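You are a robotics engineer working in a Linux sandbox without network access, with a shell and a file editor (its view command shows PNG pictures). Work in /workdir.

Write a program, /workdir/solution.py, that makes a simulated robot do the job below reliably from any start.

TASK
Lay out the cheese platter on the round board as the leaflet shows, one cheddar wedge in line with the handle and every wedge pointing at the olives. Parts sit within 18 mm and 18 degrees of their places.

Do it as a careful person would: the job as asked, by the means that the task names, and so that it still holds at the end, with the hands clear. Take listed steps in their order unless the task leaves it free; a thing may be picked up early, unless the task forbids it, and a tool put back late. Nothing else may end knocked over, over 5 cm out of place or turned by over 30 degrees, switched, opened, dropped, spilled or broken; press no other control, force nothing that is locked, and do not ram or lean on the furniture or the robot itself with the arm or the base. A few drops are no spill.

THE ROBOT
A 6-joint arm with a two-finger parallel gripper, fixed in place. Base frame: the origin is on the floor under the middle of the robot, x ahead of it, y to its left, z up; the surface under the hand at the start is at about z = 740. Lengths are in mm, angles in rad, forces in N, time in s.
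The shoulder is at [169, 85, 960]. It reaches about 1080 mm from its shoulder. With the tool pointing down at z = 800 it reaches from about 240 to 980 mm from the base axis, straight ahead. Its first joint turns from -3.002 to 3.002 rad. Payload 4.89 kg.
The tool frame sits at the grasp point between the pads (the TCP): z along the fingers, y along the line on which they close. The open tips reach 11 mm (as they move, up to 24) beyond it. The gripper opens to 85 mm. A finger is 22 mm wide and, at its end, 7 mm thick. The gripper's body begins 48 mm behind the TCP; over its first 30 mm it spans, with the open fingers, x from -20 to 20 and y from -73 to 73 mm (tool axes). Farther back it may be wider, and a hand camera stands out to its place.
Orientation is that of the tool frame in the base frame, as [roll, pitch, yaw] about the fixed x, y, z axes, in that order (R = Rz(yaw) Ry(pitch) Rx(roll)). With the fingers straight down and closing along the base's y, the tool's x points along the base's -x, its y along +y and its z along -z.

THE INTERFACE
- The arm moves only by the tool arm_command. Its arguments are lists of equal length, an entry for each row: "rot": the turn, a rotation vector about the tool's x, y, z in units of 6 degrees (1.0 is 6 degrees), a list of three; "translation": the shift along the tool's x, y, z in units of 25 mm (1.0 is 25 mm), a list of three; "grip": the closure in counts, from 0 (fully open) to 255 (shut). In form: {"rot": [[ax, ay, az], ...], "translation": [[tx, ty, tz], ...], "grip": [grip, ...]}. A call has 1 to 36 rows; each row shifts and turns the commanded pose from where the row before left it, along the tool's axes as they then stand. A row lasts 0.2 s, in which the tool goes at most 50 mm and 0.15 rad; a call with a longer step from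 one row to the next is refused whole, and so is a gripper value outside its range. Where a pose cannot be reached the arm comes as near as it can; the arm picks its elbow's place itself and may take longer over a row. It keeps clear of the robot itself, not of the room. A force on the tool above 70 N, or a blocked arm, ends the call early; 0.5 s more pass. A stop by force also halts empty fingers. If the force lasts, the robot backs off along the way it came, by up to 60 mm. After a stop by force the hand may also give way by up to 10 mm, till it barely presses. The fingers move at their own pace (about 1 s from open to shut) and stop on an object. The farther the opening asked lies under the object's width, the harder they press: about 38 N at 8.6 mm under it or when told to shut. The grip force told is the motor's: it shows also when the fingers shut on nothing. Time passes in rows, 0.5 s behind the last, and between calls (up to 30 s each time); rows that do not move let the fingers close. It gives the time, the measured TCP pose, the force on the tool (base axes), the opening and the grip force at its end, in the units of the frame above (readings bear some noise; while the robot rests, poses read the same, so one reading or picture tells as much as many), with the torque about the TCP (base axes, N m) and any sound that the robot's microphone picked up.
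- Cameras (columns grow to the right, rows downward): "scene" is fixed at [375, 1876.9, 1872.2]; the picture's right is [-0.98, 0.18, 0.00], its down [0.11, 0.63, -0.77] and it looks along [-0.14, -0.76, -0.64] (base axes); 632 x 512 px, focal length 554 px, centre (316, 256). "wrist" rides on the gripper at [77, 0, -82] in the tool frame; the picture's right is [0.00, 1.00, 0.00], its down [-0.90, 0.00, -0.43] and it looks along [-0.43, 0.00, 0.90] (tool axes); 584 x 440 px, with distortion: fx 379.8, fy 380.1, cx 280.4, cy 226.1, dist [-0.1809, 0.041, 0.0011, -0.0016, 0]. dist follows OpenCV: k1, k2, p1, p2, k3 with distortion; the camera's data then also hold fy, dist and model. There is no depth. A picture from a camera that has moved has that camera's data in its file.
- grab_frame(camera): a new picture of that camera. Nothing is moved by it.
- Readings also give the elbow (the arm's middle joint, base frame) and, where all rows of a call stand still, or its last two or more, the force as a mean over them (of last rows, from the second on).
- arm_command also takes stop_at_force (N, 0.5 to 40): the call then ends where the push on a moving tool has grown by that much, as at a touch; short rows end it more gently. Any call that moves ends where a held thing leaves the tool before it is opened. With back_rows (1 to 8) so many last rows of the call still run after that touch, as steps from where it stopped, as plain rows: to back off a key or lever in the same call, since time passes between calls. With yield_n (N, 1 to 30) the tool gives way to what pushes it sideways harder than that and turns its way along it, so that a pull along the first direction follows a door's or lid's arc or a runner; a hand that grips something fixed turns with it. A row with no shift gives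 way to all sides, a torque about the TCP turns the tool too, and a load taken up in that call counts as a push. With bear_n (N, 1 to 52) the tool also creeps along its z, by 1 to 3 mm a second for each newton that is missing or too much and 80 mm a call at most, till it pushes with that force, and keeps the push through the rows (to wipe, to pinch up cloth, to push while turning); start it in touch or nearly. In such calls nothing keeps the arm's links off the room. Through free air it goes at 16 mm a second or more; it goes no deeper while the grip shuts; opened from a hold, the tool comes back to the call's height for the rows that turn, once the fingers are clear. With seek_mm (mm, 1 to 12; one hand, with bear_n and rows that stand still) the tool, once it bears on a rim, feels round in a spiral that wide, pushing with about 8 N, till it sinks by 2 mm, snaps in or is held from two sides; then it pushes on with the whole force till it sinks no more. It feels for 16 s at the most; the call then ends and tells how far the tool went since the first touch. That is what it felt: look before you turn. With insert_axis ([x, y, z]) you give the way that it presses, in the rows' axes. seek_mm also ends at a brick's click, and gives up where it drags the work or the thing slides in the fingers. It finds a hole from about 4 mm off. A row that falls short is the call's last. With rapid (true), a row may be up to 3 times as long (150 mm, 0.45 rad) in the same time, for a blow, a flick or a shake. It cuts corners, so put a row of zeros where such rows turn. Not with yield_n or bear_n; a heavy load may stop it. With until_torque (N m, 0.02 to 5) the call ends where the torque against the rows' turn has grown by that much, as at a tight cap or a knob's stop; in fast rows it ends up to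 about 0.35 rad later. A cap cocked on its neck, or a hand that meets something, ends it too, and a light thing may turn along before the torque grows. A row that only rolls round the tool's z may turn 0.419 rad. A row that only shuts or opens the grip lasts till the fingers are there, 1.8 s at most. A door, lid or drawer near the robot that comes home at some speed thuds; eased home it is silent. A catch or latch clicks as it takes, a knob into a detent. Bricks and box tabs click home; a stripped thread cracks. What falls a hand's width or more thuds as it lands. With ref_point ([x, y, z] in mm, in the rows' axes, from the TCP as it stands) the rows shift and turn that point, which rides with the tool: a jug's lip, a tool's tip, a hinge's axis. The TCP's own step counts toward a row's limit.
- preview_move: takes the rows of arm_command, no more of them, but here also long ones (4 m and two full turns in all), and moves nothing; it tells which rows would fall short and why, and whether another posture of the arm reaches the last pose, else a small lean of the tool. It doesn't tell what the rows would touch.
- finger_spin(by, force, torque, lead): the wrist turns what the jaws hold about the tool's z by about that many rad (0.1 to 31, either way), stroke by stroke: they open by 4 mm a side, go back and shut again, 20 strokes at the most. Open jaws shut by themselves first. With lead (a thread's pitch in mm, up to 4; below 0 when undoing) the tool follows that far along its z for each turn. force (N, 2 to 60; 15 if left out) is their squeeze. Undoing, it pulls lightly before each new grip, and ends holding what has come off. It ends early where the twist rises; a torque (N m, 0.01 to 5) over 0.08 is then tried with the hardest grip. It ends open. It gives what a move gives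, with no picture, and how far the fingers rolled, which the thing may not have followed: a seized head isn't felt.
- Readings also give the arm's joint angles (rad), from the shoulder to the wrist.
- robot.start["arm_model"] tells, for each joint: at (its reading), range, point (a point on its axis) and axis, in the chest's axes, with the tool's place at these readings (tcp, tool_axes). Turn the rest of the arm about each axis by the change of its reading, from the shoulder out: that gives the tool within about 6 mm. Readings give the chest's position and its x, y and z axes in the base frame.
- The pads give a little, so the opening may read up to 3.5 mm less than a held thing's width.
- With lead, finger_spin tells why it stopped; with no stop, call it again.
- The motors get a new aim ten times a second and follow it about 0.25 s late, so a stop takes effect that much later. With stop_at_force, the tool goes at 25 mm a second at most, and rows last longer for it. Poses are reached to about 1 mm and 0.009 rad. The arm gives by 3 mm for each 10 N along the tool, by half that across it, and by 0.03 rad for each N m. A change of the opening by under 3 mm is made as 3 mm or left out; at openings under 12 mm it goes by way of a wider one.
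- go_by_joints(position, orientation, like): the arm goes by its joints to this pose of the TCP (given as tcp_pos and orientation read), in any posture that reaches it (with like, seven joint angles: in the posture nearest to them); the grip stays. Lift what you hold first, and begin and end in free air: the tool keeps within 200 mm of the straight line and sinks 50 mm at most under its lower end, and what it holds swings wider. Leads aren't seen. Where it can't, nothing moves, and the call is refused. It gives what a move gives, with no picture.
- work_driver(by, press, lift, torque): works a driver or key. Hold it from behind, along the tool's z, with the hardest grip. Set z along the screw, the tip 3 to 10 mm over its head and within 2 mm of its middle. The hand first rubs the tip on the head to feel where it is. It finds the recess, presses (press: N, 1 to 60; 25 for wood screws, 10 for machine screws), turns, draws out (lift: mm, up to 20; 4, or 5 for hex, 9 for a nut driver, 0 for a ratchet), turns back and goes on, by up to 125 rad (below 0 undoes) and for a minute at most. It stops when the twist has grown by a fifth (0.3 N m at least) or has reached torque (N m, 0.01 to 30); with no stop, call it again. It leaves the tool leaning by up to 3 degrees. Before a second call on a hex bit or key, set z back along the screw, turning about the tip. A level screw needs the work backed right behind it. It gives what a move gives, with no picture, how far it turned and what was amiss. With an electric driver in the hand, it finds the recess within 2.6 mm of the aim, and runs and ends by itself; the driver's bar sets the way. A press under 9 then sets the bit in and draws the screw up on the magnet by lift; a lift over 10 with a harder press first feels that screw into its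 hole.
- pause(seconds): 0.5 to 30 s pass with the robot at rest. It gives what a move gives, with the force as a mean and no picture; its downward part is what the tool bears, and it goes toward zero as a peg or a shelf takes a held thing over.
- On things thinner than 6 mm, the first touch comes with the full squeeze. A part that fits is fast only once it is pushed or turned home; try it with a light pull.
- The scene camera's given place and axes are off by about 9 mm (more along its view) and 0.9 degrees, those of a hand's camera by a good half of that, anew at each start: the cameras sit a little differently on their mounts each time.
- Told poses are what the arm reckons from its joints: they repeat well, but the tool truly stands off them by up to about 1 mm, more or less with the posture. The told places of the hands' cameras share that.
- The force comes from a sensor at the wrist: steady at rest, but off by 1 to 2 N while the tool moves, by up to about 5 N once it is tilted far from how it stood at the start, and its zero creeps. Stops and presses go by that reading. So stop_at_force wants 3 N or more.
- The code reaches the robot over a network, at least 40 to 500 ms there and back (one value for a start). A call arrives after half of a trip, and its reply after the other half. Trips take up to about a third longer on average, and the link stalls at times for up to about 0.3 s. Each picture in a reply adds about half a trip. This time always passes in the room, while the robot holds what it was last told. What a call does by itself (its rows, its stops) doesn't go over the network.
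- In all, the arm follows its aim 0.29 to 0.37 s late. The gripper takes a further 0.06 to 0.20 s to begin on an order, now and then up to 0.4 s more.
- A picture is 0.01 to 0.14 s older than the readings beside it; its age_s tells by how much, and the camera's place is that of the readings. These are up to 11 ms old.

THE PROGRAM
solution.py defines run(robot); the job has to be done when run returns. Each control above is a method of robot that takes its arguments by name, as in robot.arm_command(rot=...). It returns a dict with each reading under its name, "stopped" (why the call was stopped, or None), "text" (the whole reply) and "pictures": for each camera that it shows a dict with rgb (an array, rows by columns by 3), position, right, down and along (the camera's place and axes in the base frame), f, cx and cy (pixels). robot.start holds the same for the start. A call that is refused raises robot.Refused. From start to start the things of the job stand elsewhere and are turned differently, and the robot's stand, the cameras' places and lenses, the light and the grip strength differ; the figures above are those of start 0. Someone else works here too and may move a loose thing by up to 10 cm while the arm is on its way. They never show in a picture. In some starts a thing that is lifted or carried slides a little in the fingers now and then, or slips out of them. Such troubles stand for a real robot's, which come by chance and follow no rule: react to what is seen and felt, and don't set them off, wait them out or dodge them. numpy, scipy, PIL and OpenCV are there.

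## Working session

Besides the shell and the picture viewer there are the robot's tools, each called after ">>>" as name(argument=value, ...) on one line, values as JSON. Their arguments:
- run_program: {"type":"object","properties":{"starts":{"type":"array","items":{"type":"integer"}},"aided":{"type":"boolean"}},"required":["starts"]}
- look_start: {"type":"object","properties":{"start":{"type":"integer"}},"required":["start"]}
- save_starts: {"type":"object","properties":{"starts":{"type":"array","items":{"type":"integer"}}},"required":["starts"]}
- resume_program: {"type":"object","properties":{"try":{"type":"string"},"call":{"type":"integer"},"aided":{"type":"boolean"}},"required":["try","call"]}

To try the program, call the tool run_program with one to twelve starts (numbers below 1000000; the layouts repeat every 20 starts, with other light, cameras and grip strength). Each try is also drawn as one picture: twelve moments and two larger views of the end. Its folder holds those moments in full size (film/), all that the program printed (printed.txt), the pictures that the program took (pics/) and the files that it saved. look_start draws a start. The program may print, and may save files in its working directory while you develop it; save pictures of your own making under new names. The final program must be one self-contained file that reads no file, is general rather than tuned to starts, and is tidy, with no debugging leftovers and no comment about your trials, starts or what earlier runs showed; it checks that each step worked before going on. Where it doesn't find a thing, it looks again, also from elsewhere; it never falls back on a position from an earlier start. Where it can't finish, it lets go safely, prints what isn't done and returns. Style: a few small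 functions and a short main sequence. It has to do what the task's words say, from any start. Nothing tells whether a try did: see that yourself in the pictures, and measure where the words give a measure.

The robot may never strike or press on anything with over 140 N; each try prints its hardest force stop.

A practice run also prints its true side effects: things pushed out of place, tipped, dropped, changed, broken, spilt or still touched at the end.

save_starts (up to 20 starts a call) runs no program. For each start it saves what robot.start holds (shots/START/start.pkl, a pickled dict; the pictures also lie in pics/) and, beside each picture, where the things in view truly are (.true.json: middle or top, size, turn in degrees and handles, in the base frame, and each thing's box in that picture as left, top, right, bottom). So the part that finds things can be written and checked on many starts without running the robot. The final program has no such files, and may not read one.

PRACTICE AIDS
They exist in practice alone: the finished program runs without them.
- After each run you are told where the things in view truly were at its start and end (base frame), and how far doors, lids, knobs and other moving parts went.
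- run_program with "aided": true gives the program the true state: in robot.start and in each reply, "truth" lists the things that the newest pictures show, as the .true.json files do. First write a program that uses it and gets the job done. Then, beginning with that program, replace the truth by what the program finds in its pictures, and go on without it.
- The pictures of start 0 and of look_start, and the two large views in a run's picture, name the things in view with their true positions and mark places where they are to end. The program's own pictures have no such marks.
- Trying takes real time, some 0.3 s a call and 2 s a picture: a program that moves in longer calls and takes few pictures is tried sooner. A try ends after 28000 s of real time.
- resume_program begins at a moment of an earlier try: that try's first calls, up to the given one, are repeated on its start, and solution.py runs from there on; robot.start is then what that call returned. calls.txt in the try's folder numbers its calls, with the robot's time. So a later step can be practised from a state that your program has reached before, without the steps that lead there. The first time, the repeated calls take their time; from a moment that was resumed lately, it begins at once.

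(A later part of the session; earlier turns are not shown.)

```bash
cd /workdir; head -95 runs/005_start0/printed.txt | grep -v '^go.*None.*F \[.*\] w [0-9.]* 0\.[0-9] \[\]' | cut -c1-170; python3 - <<'E'
import pickle,cv2,numpy as np
o=pickle.load(open('runs/005_start0/out.pkl','rb'))
im=[]
for t,w,p,R,pic in o[4:]:
    if t.endswith(' at'): continue
    i=cv2.resize(pic['rgb'][...,::-1],(438,330),interpolation=cv2.INTER_AREA); cv2.putText(i,t,(5,20),0,.6,(0,255,0),2); im.append(i)
cv2.imwrite('w/a.png',np.vstack([np.hstack(im[r*4:r*4+4]) for r in range(6)]))
E
```

```text
  grip 0 85.1 0.0 [0.2, -0.1, -0.2] [643.9, -219.1, 900.4] 3.2 None
go [ 643.8 -219.8  755. ] -> [ 644.  -220.6  766.7] err [ 0.2 -0.8 11.7] [-0.09  0.09  0.  ] stopped in row 12: the force on the tool changed by as much as was asked; the
clock: 7.9
tcp_pos: [644.0, -220.6, 766.7]
orientation: [-3.141, 0.0, 2.36]
force: [0.4, -0.5, 0.6]
moment: [0.03, 0.03, 0.01]
gripper_width: 85.1
grip_force: 0.3
joint angles: [-0.578, 0.632, 0.0, 1.789, 2.421, 1.571, 0.204]
elbow: [273.9, -131.0, 1302.8]
joints allow a turn about the tool's z of: [2.793, -3.142]
chest position: [0.2, -0.1, 959.8]
chest axes: [[1.0, 0.0, 0.0], [0.0, 1.0, 0.0], [0.0, 0.0, 1.0]]
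stopped in row 12: the force on the tool changed by as much as was asked; the commanded pose now lies on the row's line, as far along as the tool got
  grip 60 65.2 0.1 [0.5, -0.5, -1.0] [643.6, -219.4, 899.7] 10.8 None
  grip 120 45.1 0.0 [0.6, -0.5, -0.7] [643.6, -219.4, 899.8] 12.2 None
go [ 643.8 -219.8  755. ] -> [ 643.9 -220.3  777.5] err [ 0.1 -0.5 22.5] [-0.09  0.09  0.  ] stopped in row 9: the force on the tool changed by as much as was asked; the 

  grip 180 25.2 0.0 [0.4, -0.1, -0.6] [643.3, -220.2, 900.1] 19.2 None
go [ 643.8 -219.8  755. ] -> [ 643.9 -219.5  779.7] err [ 0.1  0.3 24.7] [-0.08 -0.08  0.  ] stopped in row 8: the force on the tool changed by as much as was asked; the 

  grip 220 11.2 0.1 [0.2, -0.2, -0.8] [643.8, -219.7, 899.8] 25.9 None
  grip 255 0.0 27.6 [0.1, 0.0, -0.6] [643.8, -219.7, 899.8] 27.4 None
go [ 643.8 -219.8  795. ] -> [ 643.7 -219.8  794.4] err [-0.1  0.  -0.6] [0.04 0.04 0.  ] None t 29.0 F [0.2, -0.3, -0.4] w 0.0 27.5 []
go [ 643.8 -219.8  755. ] -> [ 643.8 -219.8  779.8] err [-0.   0.  24.8] [0. 0. 0.] stopped in row 8: the force on the tool changed by as much as was asked; the commanded

go [ 643.8 -219.8  900. ] -> [ 644.  -220.1  900.5] err [ 0.2 -0.3  0.5] [-0.04 -0.04 -0.  ] None t 32.6 F [0.6, -0.1, -0.7] w 0.0 28.1 []
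  grip 156 32.5 0.0 [0.0, -0.6, -0.4] [867.6, -97.9, 770.9] 40.3 None
  grip 166 29.7 0.3 [0.4, -0.3, -0.2] [867.6, -97.9, 770.9] 42.0 None
  grip 176 29.7 11.0 [0.3, -0.5, 0.1] [867.6, -97.9, 771.0] 43.2 None
go [867.3 -97.2 821. ] -> [867.5 -98.  820.9] err [ 0.2 -0.8 -0.1] [0. 0. 0.] None t 45.3 F [0.1, -0.2, -0.9] w 29.7 11.3 []
go [ 702.5 -278.5  823. ] -> [ 703.2 -277.8  823.6] err [0.7 0.7 0.6] [ 0.15 -0.15  0.22] None t 48.4 F [0.3, 0.1, -1.1] w 29.7 11.2 []
go [ 702.5 -278.5  783. ] -> [ 702.4 -278.7  783.1] err [-0.1 -0.2  0.1] [-0.    0.16  0.  ] None t 51.6 F [0.2, -0.3, 0.6] w 29.7 10.6 []
  grip 141 37.5 0.0 [0.4, -0.2, -0.4] [702.4, -278.7, 783.1] 52.9 None
  grip 147 35.6 0.1 [1.0, 0.2, -0.3] [806.8, -21.2, 771.5] 62.2 None
  grip 157 32.8 0.0 [1.2, 0.1, -0.6] [806.8, -21.2, 771.5] 63.9 None
  grip 167 31.1 4.1 [1.1, -0.2, 0.0] [806.8, -21.2, 771.6] 65.6 None
go [806.4 -20.9 821. ] -> [805.8 -20.8 820.8] err [-0.6  0.1 -0.2] [0. 0. 0.] None t 67.5 F [0.2, -0.3, -0.8] w 31.1 3.4 []
go [ 724.  -198.4  823. ] -> [ 724.6 -198.3  822. ] err [ 0.6  0.1 -1. ] [ 0.31  0.08 -0.07] None t 70.4 F [0.8, 0.1, -0.9] w 31.1 3.5 []
go [ 724.  -198.4  783. ] -> [ 723.6 -198.3  783.6] err [-0.4  0.1  0.6] [-0.11 -0.03 -0.11] None t 73.5 F [0.5, -0.2, 1.8] w 31.1 3.8 []
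  grip 132 40.9 0.0 [0.1, 0.0, -0.1] [723.5, -198.3, 782.4] 74.7 None
  grip 162 30.8 0.0 [0.1, -0.4, -0.5] [803.9, 104.6, 771.0] 84.3 None
  grip 172 27.7 0.0 [0.2, -0.1, -0.3] [803.9, 104.6, 771.0] 86.0 None
  grip 182 24.9 0.0 [0.0, -0.3, -0.6] [803.9, 104.6, 771.0] 87.7 None
  grip 192 22.1 3.0 [0.0, -0.3, -0.4] [803.9, 104.6, 771.0] 89.5 None
  grip 202 21.6 12.7 [0.2, -0.2, -0.5] [803.9, 104.6, 771.1] 90.7 None
go [804. 105. 821.] -> [804.  105.4 821. ] err [0.  0.4 0. ] [0. 0. 0.] None t 92.5 F [0.6, -0.2, -0.7] w 21.6 13.2 []
go [ 742.8 -318.8  823. ] -> [ 742.9 -318.6  823.7] err [0.1 0.2 0.7] [-0.55 -0.31 -0.22] None t 97.2 F [0.3, -0.3, -0.1] w 21.6 12.9 []
go [ 742.8 -318.8  783. ] -> [ 743.3 -318.7  783.5] err [0.5 0.1 0.5] [-0.04 -0.04  0.  ] None t 100.5 F [0.2, -0.1, -0.2] w 21.6 13.4 []
  grip 147 36.1 0.0 [-0.1, -0.1, -0.1] [743.3, -318.8, 783.5] 101.9 None
  grip 162 31.1 0.1 [0.3, -0.1, 0.1] [394.3, -310.4, 770.7] 112.2 None
  grip 172 28.0 0.0 [0.2, -0.1, 0.2] [394.3, -310.4, 770.7] 113.9 None
  grip 182 24.1 0.1 [0.3, -0.1, 0.0] [394.3, -310.4, 770.7] 115.7 None
  grip 192 21.6 0.8 [0.3, 0.1, 0.0] [394.3, -310.4, 770.7] 116.7 None
  grip 202 18.5 3.9 [0.3, -0.1, 0.3] [394.3, -310.4, 770.9] 117.9 None
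  grip 212 16.5 6.4 [0.0, -0.1, 0.1] [394.3, -310.4, 770.9] 119.1 None
go [ 394. -310.  821.] -> [ 394.6 -309.2  820.7] err [ 0.6  0.8 -0.3] [-0.   -0.    0.06] None t 121.3 F [0.1, 0.1, -1.2] w 16.5 6.6 []
go [ 779.1 -183.6  823. ] -> [ 779.1 -183.6  822.6] err [ 0.   0.  -0.4] [-0.25  0.03  0.19] None t 125.8 F [-0.2, -0.8, -1.1] w 16.5 7.1 []
go [ 779.1 -183.6  783. ] -> [ 778.8 -183.7  783.1] err [-0.3 -0.1  0.1] [ 0.03 -0.12  0.12] None t 128.8 F [0.5, -0.2, 1.1] w 16.5 6.2 []
  grip 147 36.1 0.1 [0.4, -0.1, -0.3] [778.8, -183.7, 783.1] 130.3 None
  grip 126 42.8 0.0 [0.3, 0.0, -0.4] [444.9, -364.2, 771.0] 139.9 None
  grip 136 40.0 0.1 [0.3, -0.2, -0.5] [444.9, -364.2, 771.0] 141.6 None
  grip 146 36.1 0.1 [0.2, 0.2, -0.3] [444.9, -364.2, 771.0] 143.3 None
  grip 156 33.9 2.0 [0.4, -0.1, 0.0] [444.9, -364.2, 771.1] 145.0 None
  grip 166 33.9 17.7 [0.4, -0.2, -0.4] [444.9, -364.2, 771.2] 146.2 None
go [ 444. -364.  821.] -> [ 443.8 -363.9  820.8] err [-0.2  0.1 -0.2] [0. 0. 0.] None t 148.3 F [0.7, -0.1, -1.9] w 33.9 18.3 []
go [ 731.5 -132.2  823. ] -> [ 731.  -131.3  821.6] err [-0.5  0.9 -1.4] [ 0.06 -0.06 -0.07] None t 152.3 F [0.0, 0.1, -0.8] w 33.9 17.7 []
go [ 731.5 -132.2  783. ] -> [ 732.1 -131.8  783.4] err [0.6 0.4 0.4] [0. 0. 0.] None t 155.4 F [0.1, -0.2, 0.0] w 33.9 17.8 []
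  grip 111 48.4 0.2 [0.1, 0.0, -0.8] [732.1, -131.8, 783.4] 156.9 None
  grip 90 55.7 0.1 [0.8, -0.4, -0.3] [501.7, -425.0, 770.5] 167.4 None
```

View /workdir/w/a.png

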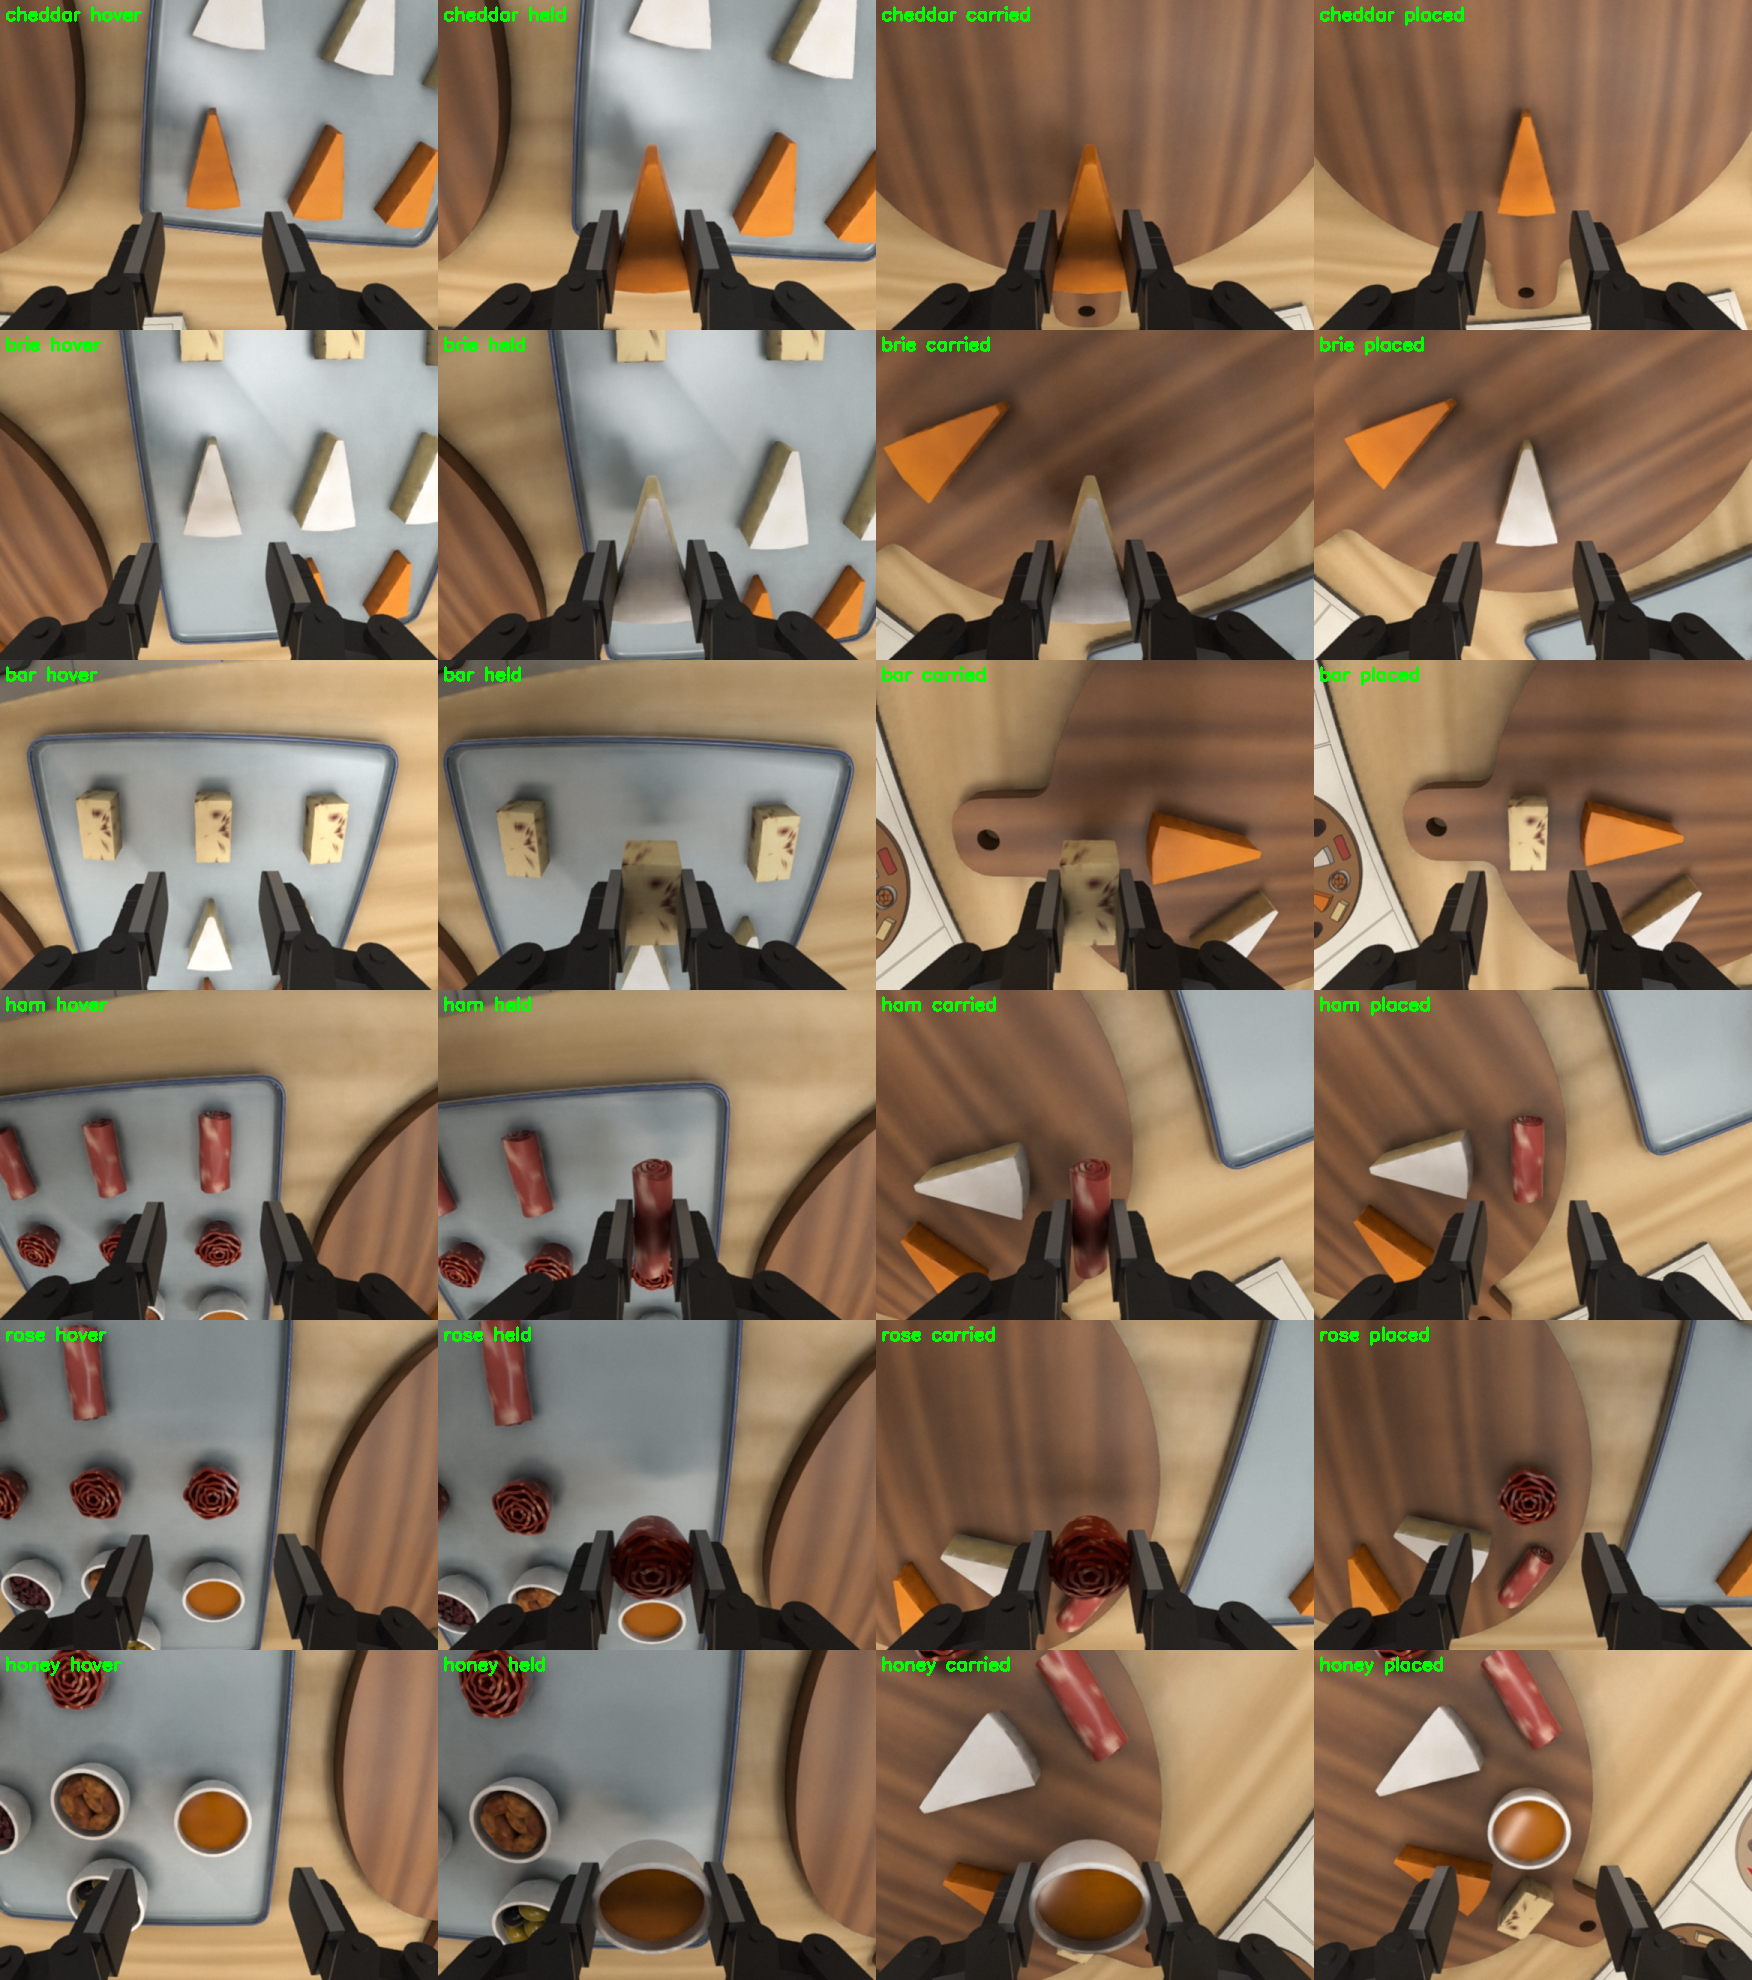

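```bash
cd /workdir; cat > w/lib1.py <<'E'
import numpy as np, pickle, cv2
from scipy.spatial.transform import Rotation
UP=np.array([0,0,1.]); CAMERA=np.array([77.,0,-82]); CAMERA_TILT=np.radians(25.5)
def wrap(a,period=2*np.pi): return (a+period/2)%period-period/2
def unit(a): return np.array([np.cos(a),np.sin(a),0.])
def axes(heading,lean=(0,0,0)):
    return (Rotation.from_rotvec(np.cross(lean,UP))*Rotation.from_euler('z',heading)).as_matrix()@np.diag([-1.,1,-1])
def arm_plane(p,R):
    w=p-242*R[:,2]-[60,0,960]; r=max(np.hypot(*w[:2]),135)
    return np.arctan2(w[1],w[0])-np.arcsin(134/r),w
def stretch(p,R):
    b,w=arm_plane(p,R); n=unit(b+np.pi/2); a=np.cross(R[:,2],n); a/=np.linalg.norm(a)
    q=w-100*a
    return np.hypot(q@unit(b),q[2])
class Arm:
    def __init__(s,robot): s.robot=robot; s.g=0; s.take(robot.start)
    def take(s,r):
        s.last=r; s.p=np.array(r['tcp_pos'],float); s.R=Rotation.from_euler('xyz',r['orientation']).as_matrix()
        z=s.R[:,2]; s.lean=np.array([z[0],z[1],0])/np.sinc(np.arccos(min(1,-z[2]))/np.pi)
        x=Rotation.from_rotvec(np.cross(s.lean,UP)).inv().apply(-s.R[:,0]); s.heading=np.arctan2(x[1],x[0])
    def go(s,p,heading,lean=np.zeros(3),step=40,**k):
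        b0,b1=arm_plane(s.p,s.R)[0],arm_plane(p,axes(heading,lean))[0]
        turn=b1+wrap(heading-b1)-b0-wrap(s.heading-b0)
        n=int(max(np.linalg.norm(p-s.p)/step,(abs(turn)+np.linalg.norm(lean-s.lean))/0.13))+1
        Rs=[axes(s.heading+turn*t,s.lean+(lean-s.lean)*t) for t in np.linspace(0,1,n+1)]
        rot=[(Rotation.from_matrix(a.T@b).as_rotvec()/np.radians(6)).tolist() for a,b in zip(Rs,Rs[1:])]
        tr=[(a.T@(p-s.p)/n/25).tolist() for a in Rs[:-1]]
        for i in range(0,n,36):
            s.take(s.robot.arm_command(rot=rot[i:i+36],translation=tr[i:i+36],grip=[s.g]*len(rot[i:i+36]),**k))
        e=np.linalg.norm(s.p-p); ea=np.degrees(Rotation.from_matrix(s.R.T@Rs[-1]).magnitude())
        if e>3 or ea>1.5 or s.last['stopped']: print('SHORT',p.round(),round(e,1),round(ea,1),round(stretch(p,Rs[-1])),s.last['stopped'],s.last['text'][-300:])
    def view(s,point,dist,heading):
        for tilt in np.radians([0,10,20,30,40,50]):
            lean=unit(heading)*(tilt-CAMERA_TILT); R=axes(heading,lean)
            p=point-dist*(unit(heading)*np.sin(tilt)-UP*np.cos(tilt))-R@CAMERA
            if stretch(p,R)<800: break
        s.go(p,heading,lean)
        return s.robot.grab_frame(camera='wrist')
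E
cat w/lib1.py > solution.py; cat >> solution.py <<'E'
def run(robot):
    a=Arm(robot); out=[]
    b=robot.start['truth'][0]; h=np.radians(b['yaw']+90); d=unit(h); l=unit(h+np.pi/2); c=np.array(b['centre'])-28.5*d; c[2]=756
    def keep(tag,r): out.append(dict(tag=tag,pic=r['pictures']['wrist'],p=a.p,R=a.R,truth=r['truth'],w=a.last['gripper_width'],j=a.last['joint angles']))
    for bearing in(-0.25,0.45):
        a.go(np.array([60,0,1200.])+450*unit(bearing),bearing); keep('search',robot.grab_frame(camera='wrist'))
    for dh,dist in((0,440),(1.5,440),(-1.5,440)):
        keep('board',a.view(c+60*unit(h+dh),dist,h+dh))
    a.go(c+UP*260+d*60,h); keep('board',robot.grab_frame(camera='wrist'))
    for side in(1,-1):
        q=c+l*side*330+d*20; bearing=np.arctan2(q[1],q[0]-60)
        keep('tray',a.view(q+40*unit(bearing),380,bearing))
    keep('scene',dict(robot.grab_frame(camera='scene'),pictures=dict(wrist=None)))
    pickle.dump(out,open('out.pkl','wb'))
E
```

```text
(no output)
```

>>> run_program(starts=[1,3,8,14], aided=true)

```text
start 1: the program ran to its end; ended at 30 s after 17 calls; force stops 0; side effects: none; picture: runs/006_start1/film.png
truly, at the start (base frame, mm): round board middle [700.0, -134.0, 748.0], turned -135.0 degrees; small olive bowl middle [534.0, -416.0, 761.0], turned -138.0 degrees; thick cheddar wedge middle [1014.0, 98.0, 754.0], turned -51.0 degrees; thick brie wedge middle [952.0, 174.0, 755.0], turned -48.0 degrees; cranberry cheese bar middle [892.0, 248.0, 753.0], turned -136.0 degrees; ham roll middle [445.0, -204.0, 753.0], turned -141.0 degrees; honey pot middle [549.0, -321.0, 758.0], turned -138.0 degrees; salami rose middle [494.0, -259.0, 756.0], turned -138.0 degrees; thick cheddar wedge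 middle [956.0, 51.0, 754.0], turned -47.0 degrees; thick brie wedge middle [895.0, 127.0, 755.0], turned -51.0 degrees; cranberry cheese bar middle [835.0, 201.0, 753.0], turned -140.0 degrees; ham roll middle [389.0, -253.0, 753.0], turned -138.0 degrees; almond pot middle [486.0, -361.0, 758.0], turned -138.0 degrees; salami rose middle [439.0, -308.0, 756.0], turned -88.0 degrees; thick cheddar wedge middle [899.0, 4.0, 754.0], turned -43.0 degrees; thick brie wedge middle [837.0, 81.0, 755.0], turned -54.0 degrees
truly, at the end (base frame, mm): round board middle [700.0, -134.0, 748.0], turned -135.0 degrees; small olive bowl middle [534.0, -416.0, 761.0], turned -138.0 degrees; thick cheddar wedge middle [1014.0, 98.0, 754.0], turned -51.0 degrees; thick brie wedge middle [952.0, 174.0, 755.0], turned -48.0 degrees; cranberry cheese bar middle [892.0, 248.0, 753.0], turned -136.0 degrees; ham roll middle [445.0, -204.0, 753.0], turned -141.0 degrees; honey pot middle [549.0, -321.0, 758.0], turned -138.0 degrees; salami rose middle [494.0, -259.0, 756.0], turned -138.0 degrees; thick cheddar wedge middle [956.0, 51.0, 754.0], turned -47.0 degrees; thick brie wedge middle [895.0, 127.0, 755.0], turned -51.0 degrees; cranberry cheese bar middle [835.0, 201.0, 753.0], turned -140.0 degrees; ham roll middle [389.0, -253.0, 753.0], turned -138.0 degrees; almond pot middle [486.0, -361.0, 758.0], turned -138.0 degrees; salami rose middle [439.0, -308.0, 756.0], turned -88.0 degrees; thick cheddar wedge middle [899.0, 4.0, 754.0], turned -43.0 degrees; thick brie wedge middle [837.0, 81.0, 755.0], turned -54.0 degrees

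start 3: the program ran to its end; ended at 32 s after 17 calls; force stops 0; side effects: none; picture: runs/006_start3/film.png
truly, at the start (base frame, mm): round board middle [770.0, -205.0, 748.0], turned -135.0 degrees; small olive bowl middle [585.0, -491.0, 761.0], turned -133.0 degrees; thick cheddar wedge middle [1085.0, 58.0, 754.0], turned -43.0 degrees; thick brie wedge middle [1013.0, 124.0, 755.0], turned -40.0 degrees; cranberry cheese bar middle [943.0, 188.0, 753.0], turned -128.0 degrees; ham roll middle [475.0, -289.0, 753.0], turned -136.0 degrees; honey pot middle [590.0, -395.0, 758.0], turned -133.0 degrees; salami rose middle [529.0, -339.0, 756.0], turned -133.0 degrees; thick cheddar wedge middle [1035.0, 3.0, 754.0], turned -39.0 degrees; thick brie wedge middle [963.0, 70.0, 755.0], turned -43.0 degrees; cranberry cheese bar middle [893.0, 134.0, 753.0], turned -132.0 degrees; ham roll middle [425.0, -343.0, 753.0], turned -133.0 degrees; almond pot middle [531.0, -442.0, 758.0], turned -133.0 degrees; salami rose middle [479.0, -393.0, 756.0], turned -83.0 degrees; thick cheddar wedge middle [985.0, -51.0, 754.0], turned -35.0 degrees; thick brie wedge middle [913.0, 15.0, 755.0], turned -46.0 degrees
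truly, at the end (base frame, mm): round board middle [770.0, -205.0, 748.0], turned -135.0 degrees; small olive bowl middle [585.0, -491.0, 761.0], turned -133.0 degrees; thick cheddar wedge middle [1085.0, 58.0, 754.0], turned -43.0 degrees; thick brie wedge middle [1013.0, 124.0, 755.0], turned -40.0 degrees; cranberry cheese bar middle [943.0, 188.0, 753.0], turned -128.0 degrees; ham roll middle [475.0, -289.0, 753.0], turned -136.0 degrees; honey pot middle [590.0, -395.0, 758.0], turned -133.0 degrees; salami rose middle [529.0, -339.0, 756.0], turned -133.0 degrees; thick cheddar wedge middle [1035.0, 3.0, 754.0], turned -39.0 degrees; thick brie wedge middle [963.0, 70.0, 755.0], turned -43.0 degrees; cranberry cheese bar middle [893.0, 134.0, 753.0], turned -132.0 degrees; ham roll middle [425.0, -343.0, 753.0], turned -133.0 degrees; almond pot middle [531.0, -442.0, 758.0], turned -133.0 degrees; salami rose middle [479.0, -393.0, 756.0], turned -83.0 degrees; thick cheddar wedge middle [985.0, -51.0, 754.0], turned -35.0 degrees; thick brie wedge middle [913.0, 15.0, 755.0], turned -46.0 degrees

start 8: the program ran to its end; ended at 34 s after 17 calls; force stops 0; side effects: none; picture: runs/006_start8/film.png
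truly, at the start (base frame, mm): round board middle [489.0, 250.0, 748.0], turned -90.0 degrees; small olive bowl middle [562.0, -56.0, 761.0], turned -82.0 degrees; thick cheddar wedge middle [535.0, 654.0, 754.0], turned -2.0 degrees; thick brie wedge middle [438.0, 657.0, 755.0], turned 1.0 degrees; cranberry cheese bar middle [343.0, 659.0, 753.0], turned -87.0 degrees; ham roll middle [335.0, -15.0, 753.0], turned -85.0 degrees; honey pot middle [490.0, 8.0, 758.0], turned -82.0 degrees; salami rose middle [408.0, -4.0, 756.0], turned -82.0 degrees; thick cheddar wedge middle [533.0, 580.0, 754.0], turned 2.0 degrees; thick brie wedge middle [435.0, 583.0, 755.0], turned -2.0 degrees; cranberry cheese bar middle [341.0, 585.0, 753.0], turned -91.0 degrees; ham roll middle [346.0, -88.0, 753.0], turned -82.0 degrees; almond pot middle [489.0, -67.0, 758.0], turned -82.0 degrees; salami rose middle [419.0, -77.0, 756.0], turned -32.0 degrees; thick cheddar wedge middle [531.0, 506.0, 754.0], turned 6.0 degrees; thick brie wedge middle [433.0, 509.0, 755.0], turned -5.0 degrees
truly, at the end (base frame, mm): round board middle [489.0, 250.0, 748.0], turned -90.0 degrees; small olive bowl middle [562.0, -56.0, 761.0], turned -82.0 degrees; thick cheddar wedge middle [535.0, 654.0, 754.0], turned -2.0 degrees; thick brie wedge middle [438.0, 657.0, 755.0], turned 1.0 degrees; cranberry cheese bar middle [343.0, 659.0, 753.0], turned -87.0 degrees; ham roll middle [335.0, -15.0, 753.0], turned -85.0 degrees; honey pot middle [490.0, 8.0, 758.0], turned -82.0 degrees; salami rose middle [408.0, -4.0, 756.0], turned -82.0 degrees; thick cheddar wedge middle [533.0, 580.0, 754.0], turned 2.0 degrees; thick brie wedge middle [435.0, 583.0, 755.0], turned -2.0 degrees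; cranberry cheese bar middle [341.0, 585.0, 753.0], turned -91.0 degrees; ham roll middle [346.0, -88.0, 753.0], turned -82.0 degrees; almond pot middle [489.0, -67.0, 758.0], turned -82.0 degrees; salami rose middle [419.0, -77.0, 756.0], turned -32.0 degrees; thick cheddar wedge middle [531.0, 506.0, 754.0], turned 6.0 degrees; thick brie wedge middle [433.0, 509.0, 755.0], turned -5.0 degrees

start 14: the program ran to its end; ended at 36 s after 17 calls; force stops 0; side effects: none; picture: runs/006_start14/film.png
truly, at the start (base frame, mm): round board middle [489.0, 350.0, 748.0], turned -90.0 degrees; small olive bowl middle [561.0, 8.0, 761.0], turned -95.0 degrees; thick cheddar wedge middle [549.0, 748.0, 754.0], turned 2.0 degrees; thick brie wedge middle [451.0, 745.0, 755.0], turned 5.0 degrees; cranberry cheese bar middle [356.0, 743.0, 753.0], turned -83.0 degrees; ham roll middle [350.0, 100.0, 753.0], turned -98.0 degrees; honey pot middle [506.0, 87.0, 758.0], turned -95.0 degrees; salami rose middle [424.0, 94.0, 756.0], turned -95.0 degrees; thick cheddar wedge middle [550.0, 674.0, 754.0], turned 6.0 degrees; thick brie wedge middle [453.0, 672.0, 755.0], turned 2.0 degrees; cranberry cheese bar middle [358.0, 669.0, 753.0], turned -87.0 degrees; ham roll middle [344.0, 27.0, 753.0], turned -95.0 degrees; almond pot middle [488.0, 14.0, 758.0], turned -95.0 degrees; salami rose middle [417.0, 20.0, 756.0], turned -45.0 degrees; thick cheddar wedge middle [552.0, 600.0, 754.0], turned 10.0 degrees; thick brie wedge middle [454.0, 598.0, 755.0], turned -1.0 degrees
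truly, at the end (base frame, mm): round board middle [489.0, 350.0, 748.0], turned -90.0 degrees; small olive bowl middle [561.0, 8.0, 761.0], turned -95.0 degrees; thick cheddar wedge middle [549.0, 748.0, 754.0], turned 2.0 degrees; thick brie wedge middle [451.0, 745.0, 755.0], turned 5.0 degrees; cranberry cheese bar middle [356.0, 743.0, 753.0], turned -83.0 degrees; ham roll middle [350.0, 100.0, 753.0], turned -98.0 degrees; honey pot middle [506.0, 87.0, 758.0], turned -95.0 degrees; salami rose middle [424.0, 94.0, 756.0], turned -95.0 degrees; thick cheddar wedge middle [550.0, 674.0, 754.0], turned 6.0 degrees; thick brie wedge middle [453.0, 672.0, 755.0], turned 2.0 degrees; cranberry cheese bar middle [358.0, 669.0, 753.0], turned -87.0 degrees; ham roll middle [344.0, 27.0, 753.0], turned -95.0 degrees; almond pot middle [488.0, 14.0, 758.0], turned -95.0 degrees; salami rose middle [417.0, 20.0, 756.0], turned -45.0 degrees; thick cheddar wedge middle [552.0, 600.0, 754.0], turned 10.0 degrees; thick brie wedge middle [454.0, 598.0, 755.0], turned -1.0 degrees
```

```bash
cd /workdir; python3 - <<'E'
import pickle,cv2,numpy as np
rows=[]
for s in (1,3,8,14):
    o=pickle.load(open(f'runs/006_start{s}/out.pkl','rb'))
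    rows.append(np.hstack([cv2.resize(o[k]['pic']['rgb'][::-1,::-1,::-1],(400,301),interpolation=cv2.INTER_AREA) for k in (0,1,2,6,7)]))
cv2.imwrite('w/a.png',np.vstack(rows))
E
```

```text
(no output)
```

View /workdir/w/a.png

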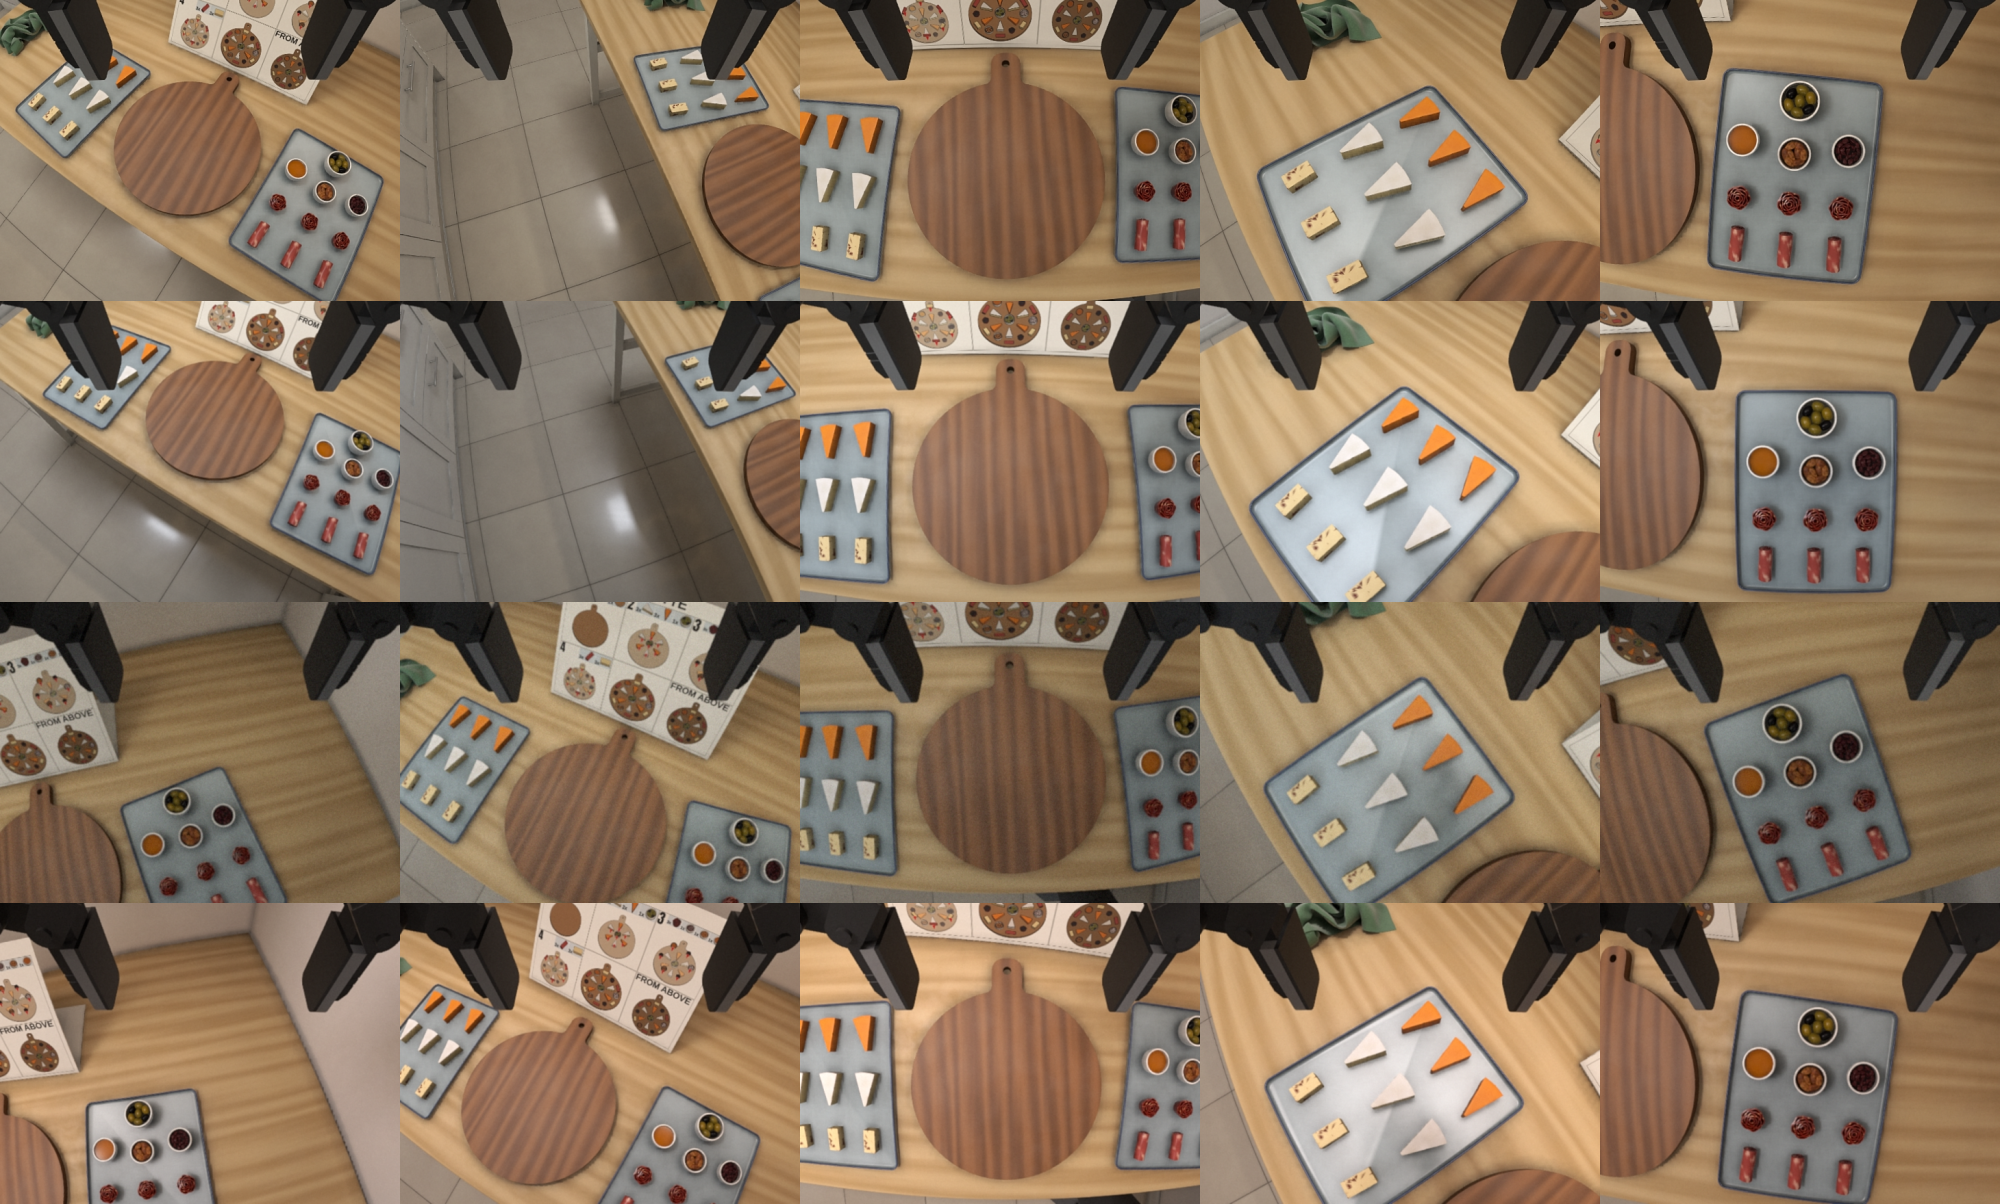

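```bash
cd /workdir; cat w/lib1.py > solution.py; cat >> solution.py <<'E'
W=dict(cheddar=26,brie=28,bar=21.6,ham=21,rose=33.9,honey=45.6,almond=45.6,cranberry=45.6,olive=54.6)
SL=[('olive',0,0)]+[('brie',77,a) for a in(300,180,60)]+[('cheddar',77,a) for a in(240,120,0)]+[('honey',124,30),('almond',124,150),('cranberry',124,270)]+[('rose',124,a) for a in(90,210,330)]+[('ham',140,a) for a in(60,180,300)]+[('bar',140,a) for a in(240,120,0)]
def tip(w): return 24-13.3*((w-12)/73)**2
def counts(w): return int(np.clip(round((85-w)*3),0,255))
def run(robot):
    a=Arm(robot); out=[]; T=robot.start['truth']
    b=T[0]; h=np.radians(b['yaw']+90); d=unit(h); l=unit(h+np.pi/2); c=np.array(b['centre'])-28.5*d; c[2]=756
    P=[]
    for i,t in enumerate(T[1:],1):
        k=[k for k in('cheddar','brie','bar','ham','rose','honey','almond','olive') if k in t['name']][0]
        P.append(dict(k=k,i=i,p=np.array(t['centre']),a=np.radians(t['yaw']+(0 if k in('cheddar','brie') else 90))))
    for k,sg in(('bar',-1),('ham',1),('rose',1)):
        u,v=[p for p in P if p['k']==k]
        if k=='bar': u,v=u,v
        P.append(dict(k=k,i=None,p=2*v['p']-u['p'],a=v['a']))
    al=[p for p in P if p['k']=='almond'][0]
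    P.append(dict(k='cranberry',i=None,p=al['p']+11*unit(al['a'])-74*unit(al['a']+np.pi/2),a=al['a']))
    def keep(tag,r):
        for p in P:
            if p['i']:
                t=r['truth'][p['i']]; n=np.array(t['centre'])
                if np.linalg.norm(n-p['p'])>5 and not p.get('busy'): print('MOVED',p['k'],p['p'],n,t['yaw'],t['tilt'],tag,a.last['clock'])
                p['p']=n; p['a']=np.radians(t['yaw']+(0 if p['k'] in('cheddar','brie') else 90))
        out.append(dict(tag=tag,pic=r['pictures']['wrist'],p=a.p,R=a.R,truth=r['truth'],w=a.last['gripper_width'],j=a.last['joint angles'],parts=[dict(p) for p in P])); return r['truth']
    def shot(tag): return keep(tag,robot.grab_frame(camera='wrist'))
    def grip(w):
        a.g=counts(w); a.take(robot.arm_command(rot=[[0,0,0]],translation=[[0,0,0]],grip=[a.g])); return a.last['gripper_width'],a.last['grip_force']
    for bearing in(-0.25,):
        a.go(np.array([60,0,1200.])+450*unit(bearing),bearing); shot('search')
    def survey():
        for dh,dist in((0,440),(1.5,380),(-1.5,380)):
            keep('board',a.view(c+50*unit(h+dh),dist,h+dh))
    survey()
    a.go(c+UP*160+d*90,h); shot('board')
    for side in(1,-1):
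        q=c+l*side*330+d*20; bearing=np.arctan2(q[1],q[0]-60)
        keep('tray',a.view(q+40*unit(bearing),380,bearing))
    for k,r,ang in SL:
        part=min([p for p in P if p['k']==k and not p.get('done')],key=lambda p:np.hypot(p['p'][0]-60,p['p'][1])); part['done']=1
        s=h+np.radians(ang); goal=c+r*unit(s); ga=s if k in('cheddar','brie') else s+np.pi/2
        w=W[k]; period=2*np.pi if k in('cheddar','brie') else np.pi
        def plan():
            best=None
            for flip in(0,np.pi):
              for flip2 in ((0,) if period>4 else (0,np.pi)):
                for dl in np.radians([0,8,-8,16,-16,24,-24,32,-32]):
                    for th in np.radians([0,10,15,20,25,30,35,40]):
                        hd=part['a']+flip+dl; lean=th*unit(part['a']+dl); 
                        if th>0.2 and not flip: continue
                        R=axes(hd,lean); z=tip(w)*np.cos(th)+11*np.sin(th)+3
                        p=part['p']*[1,1,0]+UP*(744+11); off=-R[:,2]*(z-11)/np.cos(th); p=p+off
                        turn=ga+flip2-(part['a']+dl-np.clip(dl,-.28,.28)); Q=Rotation.from_euler('z',turn).as_matrix()
                        q=goal+UP*11+Q@off
                        psi=max(abs(wrap(hd-arm_plane(p,R)[0])),abs(wrap(hd+turn-arm_plane(q,Q@R)[0])))
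                        if max(stretch(p,R),stretch(p+UP*60,R))>808 or psi>2.95: continue
                        cost=abs(dl)*2+th+0.1*psi
                        if best is None or cost<best[0]: best=(cost,p,hd,lean,q,hd+turn,Q@lean,np.degrees([dl,th,psi]).round())
            return best
        _,p,hd,lean,q,hq,lq,info=plan(); a.g=counts(w+22)
        a.go(p+UP*65,hd,lean); shot('hover '+k)
        _,p,hd,lean,q,hq,lq,info=plan()
        a.go(p+UP*35,hd,lean); a.go(p,hd,lean,step=5,stop_at_force=4); part['busy']=1; j=a.last['joint angles']
        ask=w+1.5; log=[]
        while ask>w-12:
            log.append(grip(ask)); ask-=3.1
            if log[-1][1]>2.5: break
        a.go(p+UP*55,hd,lean,step=12); a.go(q+UP*43,hq,lq,step=25); f=a.last['grip_force']; 
        if k in('cheddar','brie'): shot('held '+k)
        a.go(q-UP*2,hq,lq,step=4,stop_at_force=4); grip(w+12); a.go(q+UP*60,hq,lq,step=20)
        if not part['i']: part['p']=goal+UP*10; part['a']=ga
        t=shot('placed '+k); part['busy']=0
        print(k,info,round(j[6],2),log,f,'err',(part['p']-goal).round(1),np.degrees(wrap(part['a']-ga,period)).round())
    survey()
    pickle.dump(out,open('out.pkl','wb'))
E
```

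```text
(no output)
```

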